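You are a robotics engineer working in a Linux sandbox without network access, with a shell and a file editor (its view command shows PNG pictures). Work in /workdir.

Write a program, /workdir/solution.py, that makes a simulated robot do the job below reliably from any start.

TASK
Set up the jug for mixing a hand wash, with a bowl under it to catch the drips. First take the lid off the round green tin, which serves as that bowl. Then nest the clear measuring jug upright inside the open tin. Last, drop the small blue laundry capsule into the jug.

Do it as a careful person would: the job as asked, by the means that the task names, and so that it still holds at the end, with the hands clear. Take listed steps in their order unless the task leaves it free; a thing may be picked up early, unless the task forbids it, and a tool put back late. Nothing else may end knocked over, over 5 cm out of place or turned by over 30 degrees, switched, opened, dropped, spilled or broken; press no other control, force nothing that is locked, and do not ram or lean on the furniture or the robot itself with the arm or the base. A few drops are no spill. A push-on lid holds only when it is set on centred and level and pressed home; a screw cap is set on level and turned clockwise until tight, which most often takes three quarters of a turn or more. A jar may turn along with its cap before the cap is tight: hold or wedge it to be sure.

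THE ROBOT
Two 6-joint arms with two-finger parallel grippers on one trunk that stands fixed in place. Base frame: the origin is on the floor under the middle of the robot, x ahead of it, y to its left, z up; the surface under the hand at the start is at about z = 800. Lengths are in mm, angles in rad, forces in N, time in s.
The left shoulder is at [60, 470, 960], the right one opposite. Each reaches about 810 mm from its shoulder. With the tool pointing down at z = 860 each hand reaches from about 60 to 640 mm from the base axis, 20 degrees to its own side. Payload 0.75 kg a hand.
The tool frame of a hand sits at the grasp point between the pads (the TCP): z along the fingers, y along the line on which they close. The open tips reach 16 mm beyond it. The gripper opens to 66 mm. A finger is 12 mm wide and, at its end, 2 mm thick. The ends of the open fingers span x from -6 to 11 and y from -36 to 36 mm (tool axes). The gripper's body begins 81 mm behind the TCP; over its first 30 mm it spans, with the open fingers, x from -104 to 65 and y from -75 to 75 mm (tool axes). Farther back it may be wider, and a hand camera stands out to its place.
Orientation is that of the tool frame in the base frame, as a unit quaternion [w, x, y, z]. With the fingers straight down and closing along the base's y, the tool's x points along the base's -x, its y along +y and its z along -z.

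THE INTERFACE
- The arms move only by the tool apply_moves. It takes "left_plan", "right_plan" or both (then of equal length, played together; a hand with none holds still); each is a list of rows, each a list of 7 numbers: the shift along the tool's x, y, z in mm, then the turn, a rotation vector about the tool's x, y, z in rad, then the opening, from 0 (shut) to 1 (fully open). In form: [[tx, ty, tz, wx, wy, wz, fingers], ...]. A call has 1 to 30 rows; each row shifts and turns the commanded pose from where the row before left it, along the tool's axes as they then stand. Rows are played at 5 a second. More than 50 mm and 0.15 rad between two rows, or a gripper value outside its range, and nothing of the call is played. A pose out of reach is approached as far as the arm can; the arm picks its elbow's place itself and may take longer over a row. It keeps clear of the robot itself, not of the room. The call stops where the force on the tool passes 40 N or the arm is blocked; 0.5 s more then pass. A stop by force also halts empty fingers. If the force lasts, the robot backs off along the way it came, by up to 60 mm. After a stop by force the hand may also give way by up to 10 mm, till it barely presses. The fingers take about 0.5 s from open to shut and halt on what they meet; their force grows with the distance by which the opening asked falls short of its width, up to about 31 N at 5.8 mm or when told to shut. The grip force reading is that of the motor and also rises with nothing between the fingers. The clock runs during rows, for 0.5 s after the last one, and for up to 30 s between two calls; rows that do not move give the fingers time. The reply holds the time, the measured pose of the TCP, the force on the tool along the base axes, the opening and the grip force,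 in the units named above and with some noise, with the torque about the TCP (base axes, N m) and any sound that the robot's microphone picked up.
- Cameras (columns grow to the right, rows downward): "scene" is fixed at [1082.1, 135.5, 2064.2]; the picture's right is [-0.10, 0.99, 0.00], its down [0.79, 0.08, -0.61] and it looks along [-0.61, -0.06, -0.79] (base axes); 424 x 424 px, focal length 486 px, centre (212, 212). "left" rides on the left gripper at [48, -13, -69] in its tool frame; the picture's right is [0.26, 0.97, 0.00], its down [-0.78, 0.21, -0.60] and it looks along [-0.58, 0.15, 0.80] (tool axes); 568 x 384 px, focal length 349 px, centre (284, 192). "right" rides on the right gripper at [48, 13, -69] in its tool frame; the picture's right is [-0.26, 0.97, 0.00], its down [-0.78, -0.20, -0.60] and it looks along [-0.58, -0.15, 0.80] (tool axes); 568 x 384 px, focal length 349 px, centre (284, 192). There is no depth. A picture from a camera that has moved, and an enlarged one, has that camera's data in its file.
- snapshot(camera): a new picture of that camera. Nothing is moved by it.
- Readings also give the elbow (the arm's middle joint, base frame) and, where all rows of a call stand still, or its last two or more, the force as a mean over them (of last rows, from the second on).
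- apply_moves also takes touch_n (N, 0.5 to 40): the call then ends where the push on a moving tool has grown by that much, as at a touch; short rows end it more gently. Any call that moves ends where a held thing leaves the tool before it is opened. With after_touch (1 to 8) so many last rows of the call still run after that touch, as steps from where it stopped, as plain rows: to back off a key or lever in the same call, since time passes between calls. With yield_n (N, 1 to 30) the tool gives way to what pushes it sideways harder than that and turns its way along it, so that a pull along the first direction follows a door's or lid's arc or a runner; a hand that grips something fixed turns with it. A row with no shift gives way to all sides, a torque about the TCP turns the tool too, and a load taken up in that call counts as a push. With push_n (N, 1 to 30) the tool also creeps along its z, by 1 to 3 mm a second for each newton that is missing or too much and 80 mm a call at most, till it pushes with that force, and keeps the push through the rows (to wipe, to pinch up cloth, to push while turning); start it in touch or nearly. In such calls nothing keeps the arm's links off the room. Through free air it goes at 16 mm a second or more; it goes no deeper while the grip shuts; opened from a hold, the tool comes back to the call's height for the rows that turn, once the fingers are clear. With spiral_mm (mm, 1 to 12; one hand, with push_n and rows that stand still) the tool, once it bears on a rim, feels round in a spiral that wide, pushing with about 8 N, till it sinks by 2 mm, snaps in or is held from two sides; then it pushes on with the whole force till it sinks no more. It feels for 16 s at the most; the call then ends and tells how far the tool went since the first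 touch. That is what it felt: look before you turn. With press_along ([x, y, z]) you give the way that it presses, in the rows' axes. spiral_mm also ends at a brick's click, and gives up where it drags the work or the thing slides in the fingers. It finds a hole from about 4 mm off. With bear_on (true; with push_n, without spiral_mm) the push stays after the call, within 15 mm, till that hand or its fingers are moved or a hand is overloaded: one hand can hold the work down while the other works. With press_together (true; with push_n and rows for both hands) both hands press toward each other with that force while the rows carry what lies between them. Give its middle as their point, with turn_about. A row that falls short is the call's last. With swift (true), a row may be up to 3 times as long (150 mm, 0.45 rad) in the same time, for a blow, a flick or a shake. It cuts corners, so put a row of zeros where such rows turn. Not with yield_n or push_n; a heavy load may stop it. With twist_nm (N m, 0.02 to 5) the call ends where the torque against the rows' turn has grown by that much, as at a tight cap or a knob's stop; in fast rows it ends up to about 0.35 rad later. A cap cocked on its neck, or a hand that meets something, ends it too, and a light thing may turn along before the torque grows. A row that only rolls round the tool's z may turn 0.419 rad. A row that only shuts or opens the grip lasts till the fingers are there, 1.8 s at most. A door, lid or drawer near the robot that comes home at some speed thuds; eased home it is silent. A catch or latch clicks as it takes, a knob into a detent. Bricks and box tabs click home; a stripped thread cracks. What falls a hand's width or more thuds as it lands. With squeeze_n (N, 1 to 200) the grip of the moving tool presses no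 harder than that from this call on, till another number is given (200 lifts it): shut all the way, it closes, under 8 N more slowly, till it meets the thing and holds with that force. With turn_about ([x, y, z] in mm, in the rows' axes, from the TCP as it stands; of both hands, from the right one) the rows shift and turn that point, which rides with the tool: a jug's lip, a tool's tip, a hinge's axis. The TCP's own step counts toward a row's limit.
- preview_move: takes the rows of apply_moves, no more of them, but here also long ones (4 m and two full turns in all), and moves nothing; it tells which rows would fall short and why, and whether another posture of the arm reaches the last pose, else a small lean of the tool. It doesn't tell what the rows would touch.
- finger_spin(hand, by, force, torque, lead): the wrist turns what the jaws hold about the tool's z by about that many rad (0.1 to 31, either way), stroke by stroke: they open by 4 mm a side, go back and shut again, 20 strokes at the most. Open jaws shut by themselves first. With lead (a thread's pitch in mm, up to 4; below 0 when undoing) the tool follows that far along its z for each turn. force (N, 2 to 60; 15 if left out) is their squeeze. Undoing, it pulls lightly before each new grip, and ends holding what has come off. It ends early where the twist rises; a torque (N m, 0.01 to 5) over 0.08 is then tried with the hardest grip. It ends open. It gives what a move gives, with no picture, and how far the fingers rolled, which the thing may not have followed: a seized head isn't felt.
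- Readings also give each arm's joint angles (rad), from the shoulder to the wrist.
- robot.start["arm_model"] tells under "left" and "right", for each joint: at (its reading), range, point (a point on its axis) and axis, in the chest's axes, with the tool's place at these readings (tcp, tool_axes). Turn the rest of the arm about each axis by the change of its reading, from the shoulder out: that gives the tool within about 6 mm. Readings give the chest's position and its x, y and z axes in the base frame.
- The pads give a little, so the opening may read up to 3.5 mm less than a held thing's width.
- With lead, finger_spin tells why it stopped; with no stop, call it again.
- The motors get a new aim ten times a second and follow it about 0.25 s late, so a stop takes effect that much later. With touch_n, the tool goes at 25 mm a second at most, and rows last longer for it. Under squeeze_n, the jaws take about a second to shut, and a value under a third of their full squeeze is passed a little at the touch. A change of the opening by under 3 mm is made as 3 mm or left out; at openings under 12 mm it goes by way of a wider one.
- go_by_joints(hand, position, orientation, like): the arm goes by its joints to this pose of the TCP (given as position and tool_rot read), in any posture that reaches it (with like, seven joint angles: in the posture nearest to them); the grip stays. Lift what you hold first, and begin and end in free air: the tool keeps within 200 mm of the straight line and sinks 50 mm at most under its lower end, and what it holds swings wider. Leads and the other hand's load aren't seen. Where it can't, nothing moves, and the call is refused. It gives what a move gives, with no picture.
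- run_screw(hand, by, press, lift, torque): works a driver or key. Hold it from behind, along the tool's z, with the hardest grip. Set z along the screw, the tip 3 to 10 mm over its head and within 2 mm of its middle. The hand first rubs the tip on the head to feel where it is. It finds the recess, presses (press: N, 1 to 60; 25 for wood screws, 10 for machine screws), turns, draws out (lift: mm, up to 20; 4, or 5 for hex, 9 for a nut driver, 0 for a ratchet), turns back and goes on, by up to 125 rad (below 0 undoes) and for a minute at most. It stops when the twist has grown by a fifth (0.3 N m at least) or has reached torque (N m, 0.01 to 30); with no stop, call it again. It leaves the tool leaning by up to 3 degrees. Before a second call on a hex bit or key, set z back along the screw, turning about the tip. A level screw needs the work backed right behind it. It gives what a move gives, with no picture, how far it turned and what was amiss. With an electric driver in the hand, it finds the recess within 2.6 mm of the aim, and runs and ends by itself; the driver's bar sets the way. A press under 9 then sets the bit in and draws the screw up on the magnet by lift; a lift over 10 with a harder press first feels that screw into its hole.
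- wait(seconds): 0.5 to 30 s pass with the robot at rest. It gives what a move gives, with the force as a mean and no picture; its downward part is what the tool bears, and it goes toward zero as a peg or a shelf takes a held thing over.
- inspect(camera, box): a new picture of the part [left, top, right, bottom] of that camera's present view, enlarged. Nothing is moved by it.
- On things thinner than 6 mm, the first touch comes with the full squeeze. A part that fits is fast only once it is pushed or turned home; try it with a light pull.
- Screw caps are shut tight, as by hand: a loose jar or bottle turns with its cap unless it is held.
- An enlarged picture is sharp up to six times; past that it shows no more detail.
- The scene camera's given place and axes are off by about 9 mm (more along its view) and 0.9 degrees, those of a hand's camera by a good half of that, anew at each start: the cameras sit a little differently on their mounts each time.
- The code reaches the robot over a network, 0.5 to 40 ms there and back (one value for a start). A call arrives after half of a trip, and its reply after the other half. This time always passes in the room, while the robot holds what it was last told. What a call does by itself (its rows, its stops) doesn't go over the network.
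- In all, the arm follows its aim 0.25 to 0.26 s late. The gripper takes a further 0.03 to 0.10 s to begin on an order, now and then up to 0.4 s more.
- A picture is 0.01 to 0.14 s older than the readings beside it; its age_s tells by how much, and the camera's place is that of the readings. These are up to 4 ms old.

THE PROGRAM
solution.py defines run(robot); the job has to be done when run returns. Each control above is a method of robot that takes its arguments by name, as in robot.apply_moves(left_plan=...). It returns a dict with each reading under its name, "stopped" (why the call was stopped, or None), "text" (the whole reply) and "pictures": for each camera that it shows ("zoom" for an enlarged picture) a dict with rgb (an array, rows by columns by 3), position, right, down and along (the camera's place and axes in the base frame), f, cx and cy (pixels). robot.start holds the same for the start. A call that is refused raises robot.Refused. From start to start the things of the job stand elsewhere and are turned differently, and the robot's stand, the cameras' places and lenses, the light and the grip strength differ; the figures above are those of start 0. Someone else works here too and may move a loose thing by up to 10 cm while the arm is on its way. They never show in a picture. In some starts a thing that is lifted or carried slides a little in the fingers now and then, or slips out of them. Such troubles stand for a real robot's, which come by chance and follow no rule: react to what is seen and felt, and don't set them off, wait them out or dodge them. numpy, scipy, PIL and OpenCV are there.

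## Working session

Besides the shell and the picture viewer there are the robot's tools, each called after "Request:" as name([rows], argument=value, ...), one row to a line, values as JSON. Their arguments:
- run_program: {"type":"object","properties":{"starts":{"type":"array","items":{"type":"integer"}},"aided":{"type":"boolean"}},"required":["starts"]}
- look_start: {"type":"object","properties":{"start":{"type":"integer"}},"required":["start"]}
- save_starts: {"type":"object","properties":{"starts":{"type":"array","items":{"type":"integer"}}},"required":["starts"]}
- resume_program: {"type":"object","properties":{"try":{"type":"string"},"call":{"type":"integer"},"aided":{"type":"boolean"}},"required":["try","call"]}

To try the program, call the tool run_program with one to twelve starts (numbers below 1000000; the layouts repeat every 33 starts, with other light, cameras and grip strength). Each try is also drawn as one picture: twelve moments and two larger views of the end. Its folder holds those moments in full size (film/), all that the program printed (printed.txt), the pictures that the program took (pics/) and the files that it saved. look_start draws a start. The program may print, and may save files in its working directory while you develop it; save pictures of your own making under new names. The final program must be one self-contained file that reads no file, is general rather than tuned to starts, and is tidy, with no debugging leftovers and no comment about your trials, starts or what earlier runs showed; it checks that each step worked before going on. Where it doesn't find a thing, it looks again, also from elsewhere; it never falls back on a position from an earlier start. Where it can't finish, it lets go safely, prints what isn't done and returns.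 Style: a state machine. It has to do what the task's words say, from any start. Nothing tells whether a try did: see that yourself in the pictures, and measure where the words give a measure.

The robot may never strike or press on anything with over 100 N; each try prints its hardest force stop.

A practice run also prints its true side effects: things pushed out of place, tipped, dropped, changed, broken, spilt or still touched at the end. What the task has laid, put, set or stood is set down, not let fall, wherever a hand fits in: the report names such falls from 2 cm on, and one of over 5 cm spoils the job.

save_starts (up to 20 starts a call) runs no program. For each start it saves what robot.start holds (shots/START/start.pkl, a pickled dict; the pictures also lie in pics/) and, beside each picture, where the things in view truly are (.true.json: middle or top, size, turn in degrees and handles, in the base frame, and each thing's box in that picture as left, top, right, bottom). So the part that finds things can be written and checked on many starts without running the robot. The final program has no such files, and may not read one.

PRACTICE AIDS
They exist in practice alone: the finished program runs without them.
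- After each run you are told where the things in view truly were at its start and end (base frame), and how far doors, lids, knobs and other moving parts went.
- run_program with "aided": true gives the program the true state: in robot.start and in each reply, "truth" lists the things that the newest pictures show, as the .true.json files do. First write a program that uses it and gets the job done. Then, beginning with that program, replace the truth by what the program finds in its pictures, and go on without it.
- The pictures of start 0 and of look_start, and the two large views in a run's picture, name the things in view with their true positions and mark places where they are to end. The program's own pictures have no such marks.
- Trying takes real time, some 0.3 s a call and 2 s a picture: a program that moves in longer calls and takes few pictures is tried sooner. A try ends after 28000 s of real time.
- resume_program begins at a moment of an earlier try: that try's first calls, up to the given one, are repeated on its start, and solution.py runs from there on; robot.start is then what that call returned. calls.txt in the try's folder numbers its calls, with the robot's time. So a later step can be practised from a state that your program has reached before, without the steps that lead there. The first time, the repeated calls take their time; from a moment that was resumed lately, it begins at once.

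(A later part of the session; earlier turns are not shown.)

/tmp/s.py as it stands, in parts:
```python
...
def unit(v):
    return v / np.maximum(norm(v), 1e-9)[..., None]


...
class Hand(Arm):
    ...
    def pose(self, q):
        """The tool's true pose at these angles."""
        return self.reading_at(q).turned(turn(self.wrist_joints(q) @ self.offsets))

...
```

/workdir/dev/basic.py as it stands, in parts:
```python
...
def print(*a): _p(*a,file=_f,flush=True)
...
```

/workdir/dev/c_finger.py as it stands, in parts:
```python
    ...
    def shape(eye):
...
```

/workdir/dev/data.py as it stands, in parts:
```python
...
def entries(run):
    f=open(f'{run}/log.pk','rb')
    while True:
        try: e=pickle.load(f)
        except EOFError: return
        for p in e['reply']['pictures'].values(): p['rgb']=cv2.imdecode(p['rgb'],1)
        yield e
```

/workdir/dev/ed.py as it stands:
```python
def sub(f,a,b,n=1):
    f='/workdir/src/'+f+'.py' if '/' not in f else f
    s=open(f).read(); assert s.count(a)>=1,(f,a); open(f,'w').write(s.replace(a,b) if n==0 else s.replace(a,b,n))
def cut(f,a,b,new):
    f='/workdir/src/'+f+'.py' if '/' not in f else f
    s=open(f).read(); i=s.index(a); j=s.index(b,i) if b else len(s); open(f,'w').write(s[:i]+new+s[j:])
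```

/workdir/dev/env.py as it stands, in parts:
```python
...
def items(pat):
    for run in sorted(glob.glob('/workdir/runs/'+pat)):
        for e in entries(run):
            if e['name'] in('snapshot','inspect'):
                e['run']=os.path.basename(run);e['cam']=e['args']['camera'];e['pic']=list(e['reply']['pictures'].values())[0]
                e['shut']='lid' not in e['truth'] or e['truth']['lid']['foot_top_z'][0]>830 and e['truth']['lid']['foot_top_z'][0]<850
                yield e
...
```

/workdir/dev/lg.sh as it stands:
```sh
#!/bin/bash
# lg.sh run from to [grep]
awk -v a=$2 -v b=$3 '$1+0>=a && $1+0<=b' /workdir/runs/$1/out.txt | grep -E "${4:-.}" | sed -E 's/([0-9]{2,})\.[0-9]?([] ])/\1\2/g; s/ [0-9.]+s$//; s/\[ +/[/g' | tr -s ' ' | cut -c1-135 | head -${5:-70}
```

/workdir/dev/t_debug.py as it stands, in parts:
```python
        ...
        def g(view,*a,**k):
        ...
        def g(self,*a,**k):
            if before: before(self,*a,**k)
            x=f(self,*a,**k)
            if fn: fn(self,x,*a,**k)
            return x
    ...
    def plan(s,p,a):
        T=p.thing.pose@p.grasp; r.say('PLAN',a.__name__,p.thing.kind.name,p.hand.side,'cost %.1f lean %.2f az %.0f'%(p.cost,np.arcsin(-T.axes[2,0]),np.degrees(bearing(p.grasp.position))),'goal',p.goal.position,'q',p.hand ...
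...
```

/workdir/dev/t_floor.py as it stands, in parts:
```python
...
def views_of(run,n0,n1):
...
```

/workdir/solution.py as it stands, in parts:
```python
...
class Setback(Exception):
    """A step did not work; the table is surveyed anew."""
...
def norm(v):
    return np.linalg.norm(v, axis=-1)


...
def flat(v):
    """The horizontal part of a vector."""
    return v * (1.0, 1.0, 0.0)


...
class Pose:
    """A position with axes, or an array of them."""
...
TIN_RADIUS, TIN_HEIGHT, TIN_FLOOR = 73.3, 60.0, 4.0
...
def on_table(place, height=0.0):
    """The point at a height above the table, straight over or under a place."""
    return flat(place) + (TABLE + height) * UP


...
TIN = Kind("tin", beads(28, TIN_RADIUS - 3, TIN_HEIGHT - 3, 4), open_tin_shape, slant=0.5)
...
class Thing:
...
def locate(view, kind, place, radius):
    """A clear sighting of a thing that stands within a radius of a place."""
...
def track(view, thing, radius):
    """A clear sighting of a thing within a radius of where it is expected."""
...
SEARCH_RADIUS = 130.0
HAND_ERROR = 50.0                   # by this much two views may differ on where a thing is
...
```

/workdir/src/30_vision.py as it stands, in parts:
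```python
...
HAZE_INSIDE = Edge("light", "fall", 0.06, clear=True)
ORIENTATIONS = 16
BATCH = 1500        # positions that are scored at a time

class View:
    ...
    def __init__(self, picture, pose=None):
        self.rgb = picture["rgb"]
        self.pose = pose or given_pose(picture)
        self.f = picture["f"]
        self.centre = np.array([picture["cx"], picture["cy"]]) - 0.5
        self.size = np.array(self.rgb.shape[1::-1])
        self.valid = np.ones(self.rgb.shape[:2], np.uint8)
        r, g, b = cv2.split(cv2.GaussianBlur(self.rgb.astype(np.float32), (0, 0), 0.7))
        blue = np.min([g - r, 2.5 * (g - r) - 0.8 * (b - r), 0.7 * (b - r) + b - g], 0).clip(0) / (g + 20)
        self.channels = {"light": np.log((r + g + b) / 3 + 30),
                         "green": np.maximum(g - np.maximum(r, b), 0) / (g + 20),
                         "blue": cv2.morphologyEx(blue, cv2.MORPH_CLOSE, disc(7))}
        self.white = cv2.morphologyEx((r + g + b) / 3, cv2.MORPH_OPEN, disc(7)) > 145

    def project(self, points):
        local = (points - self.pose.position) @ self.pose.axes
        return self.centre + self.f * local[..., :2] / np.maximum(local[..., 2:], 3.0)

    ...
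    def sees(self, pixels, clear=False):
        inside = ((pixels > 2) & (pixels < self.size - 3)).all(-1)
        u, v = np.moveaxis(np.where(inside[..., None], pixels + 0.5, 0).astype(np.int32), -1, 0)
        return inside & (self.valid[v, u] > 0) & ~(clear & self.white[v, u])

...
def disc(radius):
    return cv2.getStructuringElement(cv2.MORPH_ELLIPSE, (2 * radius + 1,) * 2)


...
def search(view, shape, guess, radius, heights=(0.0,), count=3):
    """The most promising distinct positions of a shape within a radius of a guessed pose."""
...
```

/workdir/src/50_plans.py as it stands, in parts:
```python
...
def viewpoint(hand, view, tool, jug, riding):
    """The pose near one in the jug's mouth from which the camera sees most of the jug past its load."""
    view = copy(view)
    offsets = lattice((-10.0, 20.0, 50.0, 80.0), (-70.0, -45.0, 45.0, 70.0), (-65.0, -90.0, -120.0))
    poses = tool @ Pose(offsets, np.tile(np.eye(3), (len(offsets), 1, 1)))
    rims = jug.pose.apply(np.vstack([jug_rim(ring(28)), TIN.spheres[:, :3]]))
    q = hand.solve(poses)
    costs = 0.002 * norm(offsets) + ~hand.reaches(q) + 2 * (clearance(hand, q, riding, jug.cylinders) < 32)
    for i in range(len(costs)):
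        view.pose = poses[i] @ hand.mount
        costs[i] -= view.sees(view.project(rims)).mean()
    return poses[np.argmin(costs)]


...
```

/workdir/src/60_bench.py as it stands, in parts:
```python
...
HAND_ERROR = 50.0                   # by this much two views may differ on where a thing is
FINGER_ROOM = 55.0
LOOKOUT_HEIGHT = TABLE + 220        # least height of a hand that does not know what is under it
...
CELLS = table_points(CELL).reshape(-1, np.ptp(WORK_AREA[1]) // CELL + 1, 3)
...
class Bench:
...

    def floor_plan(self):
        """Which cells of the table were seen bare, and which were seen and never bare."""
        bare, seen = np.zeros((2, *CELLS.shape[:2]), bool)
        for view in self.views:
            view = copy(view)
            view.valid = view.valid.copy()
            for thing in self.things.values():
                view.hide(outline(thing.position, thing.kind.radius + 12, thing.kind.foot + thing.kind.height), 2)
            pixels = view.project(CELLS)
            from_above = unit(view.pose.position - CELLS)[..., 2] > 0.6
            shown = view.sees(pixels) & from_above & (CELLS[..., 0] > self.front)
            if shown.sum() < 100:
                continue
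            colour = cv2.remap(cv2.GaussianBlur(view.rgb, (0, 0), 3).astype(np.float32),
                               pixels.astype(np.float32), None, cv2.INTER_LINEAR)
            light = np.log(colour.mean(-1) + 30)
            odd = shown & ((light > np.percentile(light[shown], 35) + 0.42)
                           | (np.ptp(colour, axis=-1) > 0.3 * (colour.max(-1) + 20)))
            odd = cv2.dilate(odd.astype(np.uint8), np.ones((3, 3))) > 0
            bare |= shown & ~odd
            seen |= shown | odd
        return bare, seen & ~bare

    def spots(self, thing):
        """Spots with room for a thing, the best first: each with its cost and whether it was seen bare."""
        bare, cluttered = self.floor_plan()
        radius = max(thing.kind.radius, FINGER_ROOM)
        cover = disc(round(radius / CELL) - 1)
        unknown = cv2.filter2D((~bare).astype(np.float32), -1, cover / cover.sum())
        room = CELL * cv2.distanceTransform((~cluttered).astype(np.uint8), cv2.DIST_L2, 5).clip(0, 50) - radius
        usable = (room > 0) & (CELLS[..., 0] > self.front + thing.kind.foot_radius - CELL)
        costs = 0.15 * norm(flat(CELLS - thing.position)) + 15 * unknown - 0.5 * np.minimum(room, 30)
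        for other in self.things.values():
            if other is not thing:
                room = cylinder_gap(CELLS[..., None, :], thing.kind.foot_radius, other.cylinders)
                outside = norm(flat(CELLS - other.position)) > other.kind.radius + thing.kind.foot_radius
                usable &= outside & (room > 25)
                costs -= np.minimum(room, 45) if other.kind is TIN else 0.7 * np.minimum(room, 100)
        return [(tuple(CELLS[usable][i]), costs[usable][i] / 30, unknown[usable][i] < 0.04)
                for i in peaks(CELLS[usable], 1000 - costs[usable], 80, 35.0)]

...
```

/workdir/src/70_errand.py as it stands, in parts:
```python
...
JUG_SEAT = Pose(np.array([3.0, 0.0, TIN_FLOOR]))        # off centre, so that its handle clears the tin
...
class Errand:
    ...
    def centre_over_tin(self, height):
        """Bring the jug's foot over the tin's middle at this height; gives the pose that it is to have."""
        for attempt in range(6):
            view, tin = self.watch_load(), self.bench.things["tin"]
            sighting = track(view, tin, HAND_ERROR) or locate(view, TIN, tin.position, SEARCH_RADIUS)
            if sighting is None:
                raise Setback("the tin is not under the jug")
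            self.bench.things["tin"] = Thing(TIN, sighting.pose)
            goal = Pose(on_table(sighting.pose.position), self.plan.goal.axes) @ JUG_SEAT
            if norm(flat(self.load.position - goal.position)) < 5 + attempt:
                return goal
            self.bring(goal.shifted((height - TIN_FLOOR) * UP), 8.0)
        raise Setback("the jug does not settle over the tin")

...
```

View /workdir/v/a.png

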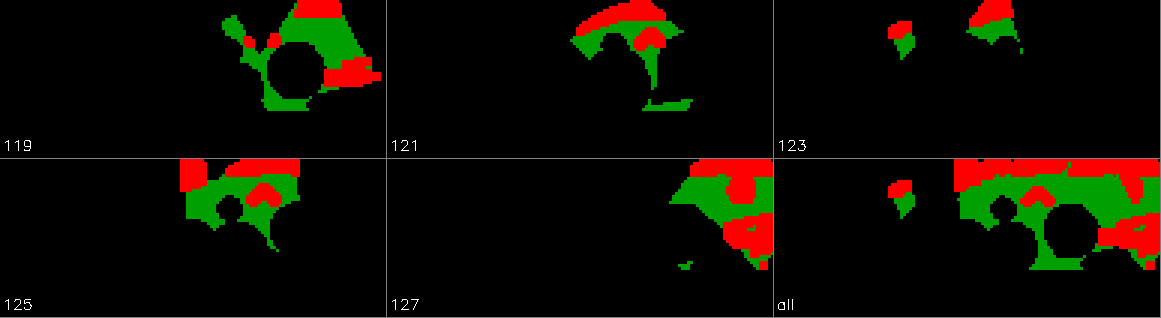

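```bash
cd /workdir && python3 - <<'E'
import glob,re,numpy as np
np.set_printoptions(precision=2,suppress=True)
R={95:[],72:[],45:[]}
for f in glob.glob('runs/02[234]*/out.txt'):
    z0=None;z=None;nest=False
    for l in open(f):
        if ' PLAN ' in l: nest='PLAN nest' in l;z0=None
        if 'STATE' in l: nest=False
        if not nest: continue
        v=[np.array(x.split(),float) for x in re.findall(r'\[([-\d. ]+)\]',l)]
        if ' move ' in l: z=v[0][2]
        if 'track tin0' in l and v:
            z0=z0 or z;h=min(R,key=lambda k:abs(k-(95+z-z0)));s=re.search(r'(\d\.\d\d)/(\d\.\d\d)',l)
            R[h].append([float(s[1]),float(s[2]),np.hypot(*v[1][:2]),np.hypot(*(v[0]-last)[:2]) if h!=95 else 0]);last=v[0]
for h,r in R.items():
    r=np.array(r);print(h,len(r),'sup',np.percentile(r[:,0],[0,3,10,50]),'err',np.percentile(r[:,2],[50,90,100]),'jump',np.percentile(r[:,3],[50,90,100]))
E
cat > /tmp/x.py <<'E'
from ed import *
cut('60_bench','    def floor_plan(self):','            view = copy(view)','''    def floor_plan(self):
        """Which cells of the table are bare and which are not, each as its steepest view shows it."""
        bare, steepest = np.zeros(CELLS.shape[:2], bool), np.zeros(CELLS.shape[:2])
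        for view in self.views:
''')
sub('60_bench','''            from_above = unit(view.pose.position - CELLS)[..., 2] > 0.6
            shown = view.sees(pixels) & from_above & (CELLS''','''            steepness = unit(view.pose.position - CELLS)[..., 2]
            shown = view.sees(pixels) & (steepness > 0.68) & (CELLS''')
sub('60_bench','(light > np.percentile(light[shown], 35) + 0.42)','(light > min(np.percentile(light[shown], 35) + 0.42, np.log(WHITE + 50)))')
sub('30_vision','disc(7)) > 145','disc(7)) > WHITE')
sub('30_vision','ORIENTATIONS = 16\n','WHITE = 145         # the least grey level of white things\nORIENTATIONS = 16\n')
sub('60_bench','''            bare |= shown & ~odd
            seen |= shown | odd
        return bare, seen & ~bare''','''            better = (shown | odd) & (steepness > steepest)
            bare[better], steepest[better] = ~odd[better], steepness[better]
        return bare, (steepest > 0) & ~bare''')
sub('60_bench','15 * unknown - 0.5 * np.minimum(room, 30)','15 * unknown + 35 * np.maximum(1 - room / 30, 0) ** 2')
sub('60_bench','FINGER_ROOM = 55.0','FINGER_ROOM = 60.0')
E
cd dev && python3 - < /tmp/x.py && python3 - <<'E'
from t_floor import *
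import re
L=[]
for run in sorted(glob.glob('/workdir/runs/02[34]*'))+sorted(glob.glob('/workdir/runs/019*')):
    n=int(re.search(r'(\d+) PLAN',open(run+'/out.txt').read())[1]);b,V=views_of(os.path.basename(run),0,n);g=[]
    for _,v in V:
        p=v.project(CELLS);s=v.sees(p)&(CELLS[...,0]>b.front)&(CELLS[...,0]<520)&(unit(v.pose.position-CELLS)[...,2]>.68)
        if s.sum()>100: g.append(np.percentile(v.rgb.mean(-1)[p[s][:,1].astype(int),p[s][:,0].astype(int)],50))
    L.append(int(max(g)))
print(sorted(L))
E
```

```text
95 51 sup [0.26 0.52 0.58 0.71] err [  3.32   7.58 125.02] jump [0. 0. 0.]
72 33 sup [0.49 0.52 0.6  0.71] err [3.07 6.83 8.05] jump [0.51 1.3  5.86]
45 34 sup [0.32 0.48 0.59 0.72] err [3.64 7.26 8.7 ] jump [ 0.55  1.17 15.49]
[35, 42, 44, 45, 45, 48, 48, 49, 49, 49, 49, 50, 50, 50, 51, 54, 54, 55, 56, 57, 58, 60, 60, 60, 61, 61, 62, 64, 64, 65, 65, 67, 67, 69, 71, 72]
```

```bash
cd /workdir && grep -H "track tin0 NO" runs/02[23]*/out.txt | cut -c6-130; dev/lg.sh 024_start216 112 116 . 6 | cut -c1-100; cd dev; python3 - <<'E'
from env import *
import re
for f in sorted(glob.glob('/workdir/runs/0[12]*/out.txt'))[-75:]:
    T=open(f).read()
    for m in re.finditer(r"(\d+) +!! \['stopped in row (\d+) \((\w+) hand\): the held",T):
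        n=int(m[1]);pl=re.findall(r'PLAN (\w+ \w+).*(lean \S+ az \S+)',T[:m.start()])[-1];out=[]
        for e in entries(os.path.dirname(f)):
            if n-2<=e['n']<=n: out.append((e['name'][:4],len(e['args'].get(m[3]+'_plan',[])),e['state'][m[3]+'_finger_gap'],e['state'][m[3]+'_finger_force']))
            if e['n']==n: break
        print(f[14:-8],m[2],*pl,out[1:])
print([ (int(a),float(g)) for f in sorted(glob.glob('/workdir/runs/02[234]*/out.txt')) for a,g in re.findall(r'PLAN \w+ capsule.* az (\S+) (?:(?!PLAN)[\s\S])*?grip 0.0 (\S+)',open(f).read())])
E
```

```text
022_start173/out.txt:479  #225 track tin0 NO 0.26/0.39 [ 393.7 -269.5  784.9] tilt 0.1 yaw -0 err [ 42.7 117.5 -15.1] 2.1s
112 move r [536 -128 819] miss [1.5 -0.3 0.1] F [4.5 4.8 5.3] gap 60 str 570
113 #43 track capsule0 ok 0.75/1.00 [534 -128 798] tilt 0.4 yaw 63 err [2.9 -5.8 -1.7]
114 !! ['stopped in row 6 (right hand): the held thing left the tool; the commanded pose is now the 
114 PRINT RELAY: the right arm stopped: stopped in row 6 (right hand): the held thing left the tool;
114 STATE RECOVER t=214
115 grip 51 51 [537 -127 817]
016_start113 5 nest jug lean -0.31 az 81 [('snap', 0, 4.0, 22.0), ('appl', 14, 0.0, 16.9)]
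016_start113 14 nest jug lean -0.32 az 61 [('snap', 0, 4.0, 21.7), ('appl', 14, 0.0, 16.7)]
018_start129 8 nest jug lean -0.74 az -102 [('snap', 0, 11.6, 0.7), ('appl', 8, 0.0, 16.4)]
018_start134 4 drop capsule lean -0.60 az 146 [('appl', 6, 47.1, 6.0), ('appl', 6, 36.5, 4.6)]
019_start129 7 nest jug lean -0.56 az 111 [('snap', 0, 5.4, 21.4), ('appl', 9, 0.0, 16.6)]
022_start167 6 drop capsule lean -0.60 az 146 [('snap', 0, 59.9, 0.3), ('appl', 6, 33.9, 7.1)]
023_start166 14 put_aside jug lean 0.57 az 62 [('appl', 6, 3.5, 32.5), ('appl', 26, 0.0, 25.9)]
023_start174 6 put_aside capsule lean -0.75 az -146 [('snap', 0, 59.5, 0.0), ('appl', 6, 33.7, 4.0)]
024_start216 6 put_aside capsule lean 0.15 az -56 [('snap', 0, 60.1, 0.1), ('appl', 6, 39.7, 7.8)]
[(0, 30.8), (180, 30.0), (0, 31.0), (180, 54.0), (90, 35.9), (180, 30.8), (180, 30.8), (90, 34.8), (-79, 35.6), (45, 46.7), (158, 35.4), (180, 29.8), (0, 33.8), (90, 34.8), (-101, 39.4), (180, 30.0), (180, 30.3), (-90, 35.0), (0, 30.8), (180, 31.1), (0, 29.6), (0, 31.0), (169, 31.4), (-11, 31.3), (180, 30.5), (101, 35.0), (180, 31.6), (180, 30.4), (-79, 40.0), (0, 30.7), (180, 30.1), (0, 38.1), (180, 30.7), (0, 29.6)]
```

```bash
cd /workdir && cat > /tmp/x.py <<'E'
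from ed import *
cut('70_errand','            sighting = track(view, tin, HAND_ERROR) or','            if norm(flat(self.load','''            if height > TIN_HEIGHT:         # lower down, the jug hides too much of the tin
                sighting = track(view, tin, HAND_ERROR) or locate(view, TIN, tin.position, SEARCH_RADIUS)
                if sighting is None:
                    raise Setback("the tin is not under the jug")
                tin = self.bench.things["tin"] = Thing(TIN, sighting.pose)
            goal = Pose(on_table(tin.position), self.plan.goal.axes) @ JUG_SEAT
''')
E
cd dev && python3 - < /tmp/x.py && cd .. && cat src/*.py dev/t_debug.py > solution.py && python3 -c "exec(open('solution.py').read())"; grep -n -A16 "def centre_over_tin" src/70_errand.py | head -20
```

```text
156:    def centre_over_tin(self, height):
157-        """Bring the jug's foot over the tin's middle at this height; gives the pose that it is to have."""
158-        for attempt in range(6):
159-            view, tin = self.watch_load(), self.bench.things["tin"]
160-            if height > TIN_HEIGHT:         # lower down, the jug hides too much of the tin
161-                sighting = track(view, tin, HAND_ERROR) or locate(view, TIN, tin.position, SEARCH_RADIUS)
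162-                if sighting is None:
163-                    raise Setback("the tin is not under the jug")
164-                tin = self.bench.things["tin"] = Thing(TIN, sighting.pose)
165-            goal = Pose(on_table(tin.position), self.plan.goal.axes) @ JUG_SEAT
166-            if norm(flat(self.load.position - goal.position)) < 5 + attempt:
167-                return goal
168-            self.bring(goal.shifted((height - TIN_FLOOR) * UP), 8.0)
169-        raise Setback("the jug does not settle over the tin")
170-
171-    def nest(self):
172-        self.pick_up()
```

Request:
run_program(starts=[224,225,226,227,228,229,230,231,232,240,249,255], aided=true)

```text
start 224: the program ran to its end; ended at 219 s after 133 calls; force stops 0; side effects: none; picture: runs/025_start224/film.png
truly, at the start (base frame, mm): mending tin middle [420.0, -43.0, 830.0], turned -90.0 degrees; measuring jug middle [354.0, 191.0, 872.0], turned 84.0 degrees; laundry capsule middle [592.0, -40.0, 809.0], turned 174.0 degrees; lid middle [420.0, -43.0, 863.0], turned -90.0 degrees; thread spool middle [520.0, 357.0, 821.0], turned -90.0 degrees
truly, at the end (base frame, mm): mending tin middle [419.0, -44.0, 830.0], turned -90.0 degrees; measuring jug middle [415.0, -25.0, 876.0], turned 95.0 degrees; laundry capsule middle [424.0, -58.0, 826.0], turned 148.0 degrees; lint roller middle [360.0, -500.0, 826.0], turned -78.0 degrees; ruler middle [460.0, -500.0, 801.0], turned -94.0 degrees; linen spray bottle trigger middle [620.0, -629.0, 980.0], turned to -0.0 degrees (shut 0.0, open 20.0); pencil middle [520.0, -480.0, 804.0], turned -81.0 degrees; linen spray bottle middle [610.0, -600.0, 912.0], turned 110.0 degrees; lid middle [372.0, -229.0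, 817.0], turned -88.0 degrees
truly, parts that move: dial turns from 0 (shut) to 355 (open) degrees: 0 at the start, 0 to 0 on the way, 0 at the end; linen spray bottle trigger turns from 0 (shut) to 20 (open) degrees: -0 at the start, -0 to -0 on the way, -0 at the end

start 225: the program ran to its end; ended at 236 s after 136 calls; force stops 0; side effects: none; picture: runs/025_start225/film.png
truly, at the start (base frame, mm): mending tin middle [401.0, -130.0, 830.0], turned -90.0 degrees; measuring jug middle [371.0, 130.0, 872.0], turned 59.0 degrees; laundry capsule middle [517.0, 102.0, 809.0], turned 71.0 degrees; lid middle [401.0, -130.0, 863.0], turned -90.0 degrees; thread spool middle [501.0, 270.0, 821.0], turned -90.0 degrees
truly, at the end (base frame, mm): mending tin middle [400.0, -133.0, 830.0], turned -91.0 degrees; measuring jug middle [414.0, -122.0, 876.0], turned 44.0 degrees; laundry capsule middle [393.0, -116.0, 826.0], turned -86.0 degrees; lid middle [428.0, -361.0, 817.0], turned -84.0 degrees; lint roller middle [310.0, -750.0, 826.0], turned -78.0 degrees; ruler middle [410.0, -750.0, 801.0], turned -94.0 degrees
truly, parts that move: dial turns from 0 (shut) to 355 (open) degrees: 0 at the start, 0 to 0 on the way, 0 at the end

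start 226: the program ran to its end; ended at 227 s after 128 calls; force stops 0; side effects: none; picture: runs/025_start226/film.png
truly, at the start (base frame, mm): mending tin middle [370.0, -84.0, 830.0], turned -90.0 degrees; measuring jug middle [364.0, 247.0, 872.0], turned 78.0 degrees; laundry capsule middle [495.0, 103.0, 809.0], turned 77.0 degrees; thread spool middle [470.0, 316.0, 821.0], turned -90.0 degrees; lid middle [370.0, -84.0, 863.0], turned -90.0 degrees; chevron reflector middle [554.0, -430.0, 800.0], its own corners [[527.0, -392.0, 800.0], [527.0, -468.0, 800.0], [590.0, -430.0, 800.0], [590.0, -430.0, 800.0]], 100% lying open
truly, at the end (base frame, mm): mending tin middle [371.0, -83.0, 830.0], turned -92.0 degrees; measuring jug middle [368.0, -69.0, 876.0], turned 107.0 degrees; laundry capsule middle [367.0, -94.0, 817.0], turned -102.0 degrees; thread spool middle [470.0, 316.0, 821.0], turned -90.0 degrees; lid middle [442.0, -261.0, 817.0], turned -98.0 degrees

start 227: the program ran to its end; ended at 209 s after 126 calls; force stops 0; side effects: none; picture: runs/025_start227/film.png
truly, at the start (base frame, mm): mending tin middle [370.0, -210.0, 830.0], turned -90.0 degrees; measuring jug middle [309.0, 68.0, 872.0], turned -177.0 degrees; laundry capsule middle [516.0, -226.0, 809.0], turned 14.0 degrees; lid middle [370.0, -210.0, 863.0], turned -90.0 degrees; chevron reflector middle [554.0, -330.0, 800.0], its own corners [[527.0, -292.0, 800.0], [527.0, -368.0, 800.0], [590.0, -330.0, 800.0], [590.0, -330.0, 800.0]], 100% lying open
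truly, at the end (base frame, mm): mending tin middle [369.0, -210.0, 830.0], turned -90.0 degrees; measuring jug middle [355.0, -206.0, 876.0], turned 177.0 degrees; laundry capsule middle [378.0, -198.0, 817.0], turned 131.0 degrees; lid middle [381.0, -411.0, 817.0], turned -85.0 degrees; lint roller middle [310.0, -700.0, 826.0], turned -78.0 degrees; ruler middle [410.0, -700.0, 801.0], turned -94.0 degrees; pencil middle [470.0, -680.0, 804.0], turned -81.0 degrees; dial middle [570.0, -640.0, 848.0], turned to 0.0 degrees (shut 0.0, open 355.0)
truly, parts that move: dial turns from 0 (shut) to 355 (open) degrees: 0 at the start, 0 to 0 on the way, 0 at the end

start 228: the program ran to its end; ended at 323 s after 171 calls; force stops 0; side effects: none; picture: runs/025_start228/film.png
truly, at the start (base frame, mm): mending tin middle [440.0, -80.0, 830.0], turned -90.0 degrees; measuring jug middle [461.0, 163.0, 872.0], turned 175.0 degrees; laundry capsule middle [508.0, 52.0, 809.0], turned 175.0 degrees; lid middle [440.0, -80.0, 863.0], turned -90.0 degrees
truly, at the end (base frame, mm): mending tin middle [439.0, -81.0, 830.0], turned -90.0 degrees; measuring jug middle [429.0, -76.0, 876.0], turned 172.0 degrees; laundry capsule middle [431.0, -72.0, 826.0], turned 128.0 degrees; lint roller middle [310.0, -700.0, 826.0], turned -78.0 degrees; ruler middle [410.0, -700.0, 801.0], turned -94.0 degrees; pencil middle [470.0, -680.0, 804.0], turned -81.0 degrees; lid middle [440.0, -278.0, 817.0], turned -90.0 degrees; dial middle [570.0, -640.0, 848.0], turned to 0.0 degrees (shut 0.0, open 355.0)
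truly, parts that move: dial turns from 0 (shut) to 355 (open) degrees: 0 at the start, 0 to 0 on the way, 0 at the end

start 229: the program ran to its end; ended at 305 s after 188 calls; force stops 0; side effects: none; picture: runs/025_start229/film.png
truly, at the start (base frame, mm): mending tin middle [370.0, -105.0, 830.0], turned -90.0 degrees; measuring jug middle [450.0, 94.0, 872.0], turned -16.0 degrees; laundry capsule middle [501.0, -87.0, 809.0], turned 60.0 degrees; lid middle [370.0, -105.0, 863.0], turned -90.0 degrees; thread spool middle [470.0, 295.0, 821.0], turned -90.0 degrees
truly, at the end (base frame, mm): mending tin middle [370.0, -105.0, 830.0], turned -90.0 degrees; measuring jug middle [378.0, -123.0, 876.0], turned -66.0 degrees; laundry capsule middle [369.0, -92.0, 826.0], turned 121.0 degrees; thread spool middle [470.0, 295.0, 821.0], turned -90.0 degrees; lid middle [441.0, -277.0, 817.0], turned -96.0 degrees
RELAY: the right arm stopped: stopped in row 1 (right hand): the held thing left the tool; the commanded pose is now the measured one

start 230: the program ran to its end; ended at 214 s after 130 calls; force stops 0; side effects: none; picture: runs/025_start230/film.png
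truly, at the start (base frame, mm): mending tin middle [320.0, -303.0, 830.0], turned -90.0 degrees; measuring jug middle [283.0, -59.0, 872.0], turned -96.0 degrees; laundry capsule middle [485.0, -107.0, 809.0], turned 30.0 degrees; lid middle [320.0, -303.0, 863.0], turned -90.0 degrees; reflector strip middle [520.0, 460.0, 800.0], its own corners [[513.0, 531.0, 800.0], [503.0, 391.0, 800.0], [528.0, 389.0, 800.0], [538.0, 529.0, 800.0]], 100% lying open
truly, at the end (base frame, mm): mending tin middle [315.0, -306.0, 830.0], turned -94.0 degrees; measuring jug middle [313.0, -324.0, 876.0], turned -95.0 degrees; laundry capsule middle [317.0, -317.0, 829.0], turned 59.0 degrees; lid middle [323.0, -502.0, 817.0], turned -94.0 degrees; chevron reflector middle [504.0, -430.0, 800.0], its own corners [[477.0, -392.0, 800.0], [477.0, -468.0, 800.0], [540.0, -430.0, 800.0], [540.0, -430.0, 800.0]], 100% lying open; pressing cloth middle [413.0, 699.0, 801.0], its own corners [[246.0, 816.0, 801.0], [250.0, 592.0, 801.0], [570.0, 591.0, 801.0], [566.0, 815.0, 801.0]], 100% lying open; reflector strip middle [520.0, 460.0, 800.0], its own corners [[513.0, 531.0, 800.0], [503.0, 391.0, 800.0], [528.0, 389.0, 800.0], [538.0, 529.0, 800.0]], 100% lying open

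start 231: the program ran to its end; ended at 200 s after 124 calls; force stops 0; side effects: none; picture: runs/025_start231/film.png
truly, at the start (base frame, mm): mending tin middle [370.0, -344.0, 830.0], turned -90.0 degrees; measuring jug middle [317.0, -125.0, 872.0], turned 135.0 degrees; laundry capsule middle [485.0, -98.0, 809.0], turned 50.0 degrees; lid middle [370.0, -344.0, 863.0], turned -90.0 degrees; reflector strip middle [570.0, 460.0, 800.0], its own corners [[563.0, 531.0, 800.0], [553.0, 391.0, 800.0], [578.0, 389.0, 800.0], [588.0, 529.0, 800.0]], 100% lying open
truly, at the end (base frame, mm): mending tin middle [371.0, -344.0, 830.0], turned -90.0 degrees; measuring jug middle [359.0, -332.0, 876.0], turned 136.0 degrees; laundry capsule middle [378.0, -360.0, 817.0], turned -141.0 degrees; lid middle [350.0, -542.0, 817.0], turned -90.0 degrees; pressing cloth middle [463.0, 699.0, 801.0], its own corners [[296.0, 816.0, 801.0], [300.0, 592.0, 801.0], [620.0, 591.0, 801.0], [616.0, 815.0, 801.0]], 100% lying open
truly, parts that move: dial turns from 0 (shut) to 355 (open) degrees: 0 at the start, 0 to 0 on the way, 0 at the end

start 232: the program ran to its end; ended at 391 s after 228 calls; force stops 0; side effects: none; picture: runs/025_start232/film.png
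truly, at the start (base frame, mm): mending tin middle [448.0, -130.0, 830.0], turned -90.0 degrees; measuring jug middle [305.0, 120.0, 872.0], turned -154.0 degrees; laundry capsule middle [458.0, -9.0, 809.0], turned 27.0 degrees; lid middle [448.0, -130.0, 863.0], turned -90.0 degrees
truly, at the end (base frame, mm): mending tin middle [448.0, -131.0, 830.0], turned -91.0 degrees; measuring jug middle [431.0, -138.0, 876.0], turned -158.0 degrees; laundry capsule middle [442.0, -129.0, 817.0], turned 109.0 degrees; lid middle [382.0, -306.0, 817.0], turned -84.0 degrees; reflector strip middle [520.0, 510.0, 800.0], its own corners [[513.0, 581.0, 800.0], [503.0, 441.0, 800.0], [528.0, 439.0, 800.0], [538.0, 579.0, 800.0]], 100% lying open; dial middle [520.0, -690.0, 848.0], turned to 0.0 degrees (shut 0.0, open 355.0); lint roller middle [260.0, -750.0, 826.0], turned -78.0 degrees; ruler middle [360.0, -750.0, 801.0], turned -94.0 degrees; pencil middle [420.0, -730.0, 804.0], turned -81.0 degrees; chevron reflector middle [504.0, -380.0, 800.0], its own corners [[477.0, -342.0, 800.0], [477.0, -418.0, 800.0], [540.0, -380.0, 800.0], [540.0, -380.0, 800.0]], 100% lying open
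truly, parts that move: dial turns from 0 (shut) to 355 (open) degrees: 0 at the start, 0 to 0 on the way, 0 at the end
NEST_JUG: the jug does not settle over the tin

start 240: the program ran to its end; ended at 272 s after 145 calls; force stops 0; side effects: none; picture: runs/025_start240/film.png
truly, at the start (base frame, mm): mending tin middle [370.0, 13.0, 830.0], turned -90.0 degrees; measuring jug middle [441.0, 264.0, 872.0], turned 120.0 degrees; laundry capsule middle [492.0, -10.0, 809.0], turned 72.0 degrees; lid middle [370.0, 13.0, 863.0], turned -90.0 degrees; thread spool middle [470.0, 413.0, 821.0], turned -90.0 degrees; chevron reflector middle [554.0, -380.0, 800.0], its own corners [[527.0, -342.0, 800.0], [527.0, -418.0, 800.0], [590.0, -380.0, 800.0], [590.0, -380.0, 800.0]], 100% lying open
truly, at the end (base frame, mm): mending tin middle [370.0, 11.0, 830.0], turned -90.0 degrees; measuring jug middle [359.0, 28.0, 876.0], turned 125.0 degrees; laundry capsule middle [368.0, 43.0, 829.0], turned 153.0 degrees; thread spool middle [470.0, 413.0, 821.0], turned -90.0 degrees; lint roller middle [310.0, -750.0, 826.0], turned -78.0 degrees
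truly, parts that move: dial turns from 0 (shut) to 355 (open) degrees: 0 at the start, 0 to 0 on the way, 0 at the end
RELAY: the capsule is no longer where it was

start 249: the program ran to its end; ended at 426 s after 231 calls; force stops 0; side effects: none; picture: runs/025_start249/film.png
truly, at the start (base frame, mm): mending tin middle [420.0, -146.0, 830.0], turned -90.0 degrees; measuring jug middle [449.0, 112.0, 872.0], turned -153.0 degrees; laundry capsule middle [532.0, -123.0, 809.0], turned -118.0 degrees; lid middle [420.0, -146.0, 863.0], turned -90.0 degrees; thread spool middle [520.0, 254.0, 821.0], turned -90.0 degrees
truly, at the end (base frame, mm): mending tin middle [420.0, -146.0, 830.0], turned -90.0 degrees; measuring jug middle [402.0, -148.0, 876.0], turned -164.0 degrees; laundry capsule middle [411.0, -132.0, 817.0], turned -80.0 degrees; lint roller middle [360.0, -600.0, 826.0], turned -78.0 degrees; ruler middle [460.0, -600.0, 801.0], turned -94.0 degrees; lid middle [472.0, -343.0, 817.0], turned -96.0 degrees; pencil middle [520.0, -580.0, 804.0], turned -81.0 degrees; linen spray bottle trigger middle [620.0, -729.0, 980.0], turned to -0.0 degrees (shut 0.0, open 20.0)
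truly, parts that move: dial turns from 0 (shut) to 355 (open) degrees: 0 at the start, 0 to 0 on the way, 0 at the end; linen spray bottle trigger turns from 0 (shut) to 20 (open) degrees: -0 at the start, -0 to -0 on the way, -0 at the end
RELAY: the jug is no longer where it was

start 255: the program ran to its end; ended at 204 s after 127 calls; force stops 0; side effects: none; picture: runs/025_start255/film.png
truly, at the start (base frame, mm): mending tin middle [420.0, -248.0, 830.0], turned -90.0 degrees; measuring jug middle [376.0, 47.0, 872.0], turned 128.0 degrees; laundry capsule middle [569.0, -213.0, 809.0], turned -73.0 degrees; lid middle [420.0, -248.0, 863.0], turned -90.0 degrees
truly, at the end (base frame, mm): mending tin middle [421.0, -250.0, 830.0], turned -90.0 degrees; measuring jug middle [416.0, -236.0, 876.0], turned 116.0 degrees; laundry capsule middle [413.0, -253.0, 817.0], turned -152.0 degrees; lid middle [461.0, -440.0, 817.0], turned -82.0 degrees
```

```bash
cd /workdir && ls src dev bak && wc -l src/*.py && dev/lg.sh 025_start232 0 999 'PRINT|PLAN' | head -80
```

```text
bak:
src_v2
v1.py
v2.py
v3.py

dev:
__pycache__
basic.py
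c_finger.py
calib.py
data.py
dbg.py
ed.py
env.py
held.py
inject.json
inject.py
lag.py
lag2.py
lag3.py
lag4.py
lg.sh
mont.py
replay.py
sumr.py
t_collect.py
t_debug.py
t_drop.py
t_floor.py
t_held.py
t_inject.py
t_job.py
t_nested.py
t_plan.py
t_route.py
t_scene.py
t_shape.py
t_tipped.py
wrap.py
x.py
y.py

src:
00_head.py
10_arm.py
30_vision.py
35_shapes.py
37_things.py
40_hand.py
45_paths.py
50_plans.py
60_bench.py
70_errand.py
80_job.py
  131 src/00_head.py
  175 src/10_arm.py
  230 src/30_vision.py
  184 src/35_shapes.py
  191 src/37_things.py
   94 src/40_hand.py
   72 src/45_paths.py
  197 src/50_plans.py
  208 src/60_bench.py
  201 src/70_errand.py
  185 src/80_job.py
 1868 total
21 PLAN put_aside lid right cost 0.0 lean -0.16 az -83 goal [370 -310 800] q [0.6 0.8 1.1 0.3 1.2 2. ] offs [-5.7 -0.1 -0.8]
61 PLAN nest jug right cost 2.3 lean -0.62 az 96 goal [459 -143 804 ] q [1.2 0.9 0.9 -0.3 0.9 -2.3] offs [-6.5 -1.2 0.9]
96 PRINT NEST_JUG: the jug does not settle over the tin
117 PLAN nest jug right cost 2.8 lean -0.62 az -36 goal [460 -150 804 ] q [1.2 0.9 0.9 0.3 0.7 2.7] offs [-6.2 -1. 1. ]
162 PLAN put_aside capsule left cost 5.0 lean -0.60 az 79 goal [320 -20 800] q [-0.8 1. 1. -0.5 0.7 -2.4] offs [-1.4 -1.9 3.7]
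202 PLAN drop capsule right cost 1.6 lean -0.15 az 180 goal [445 -135 927] q [1. 0.9 1.2 -0. 1. -2.1] offs [-6.6 -0.9 1.3]
```

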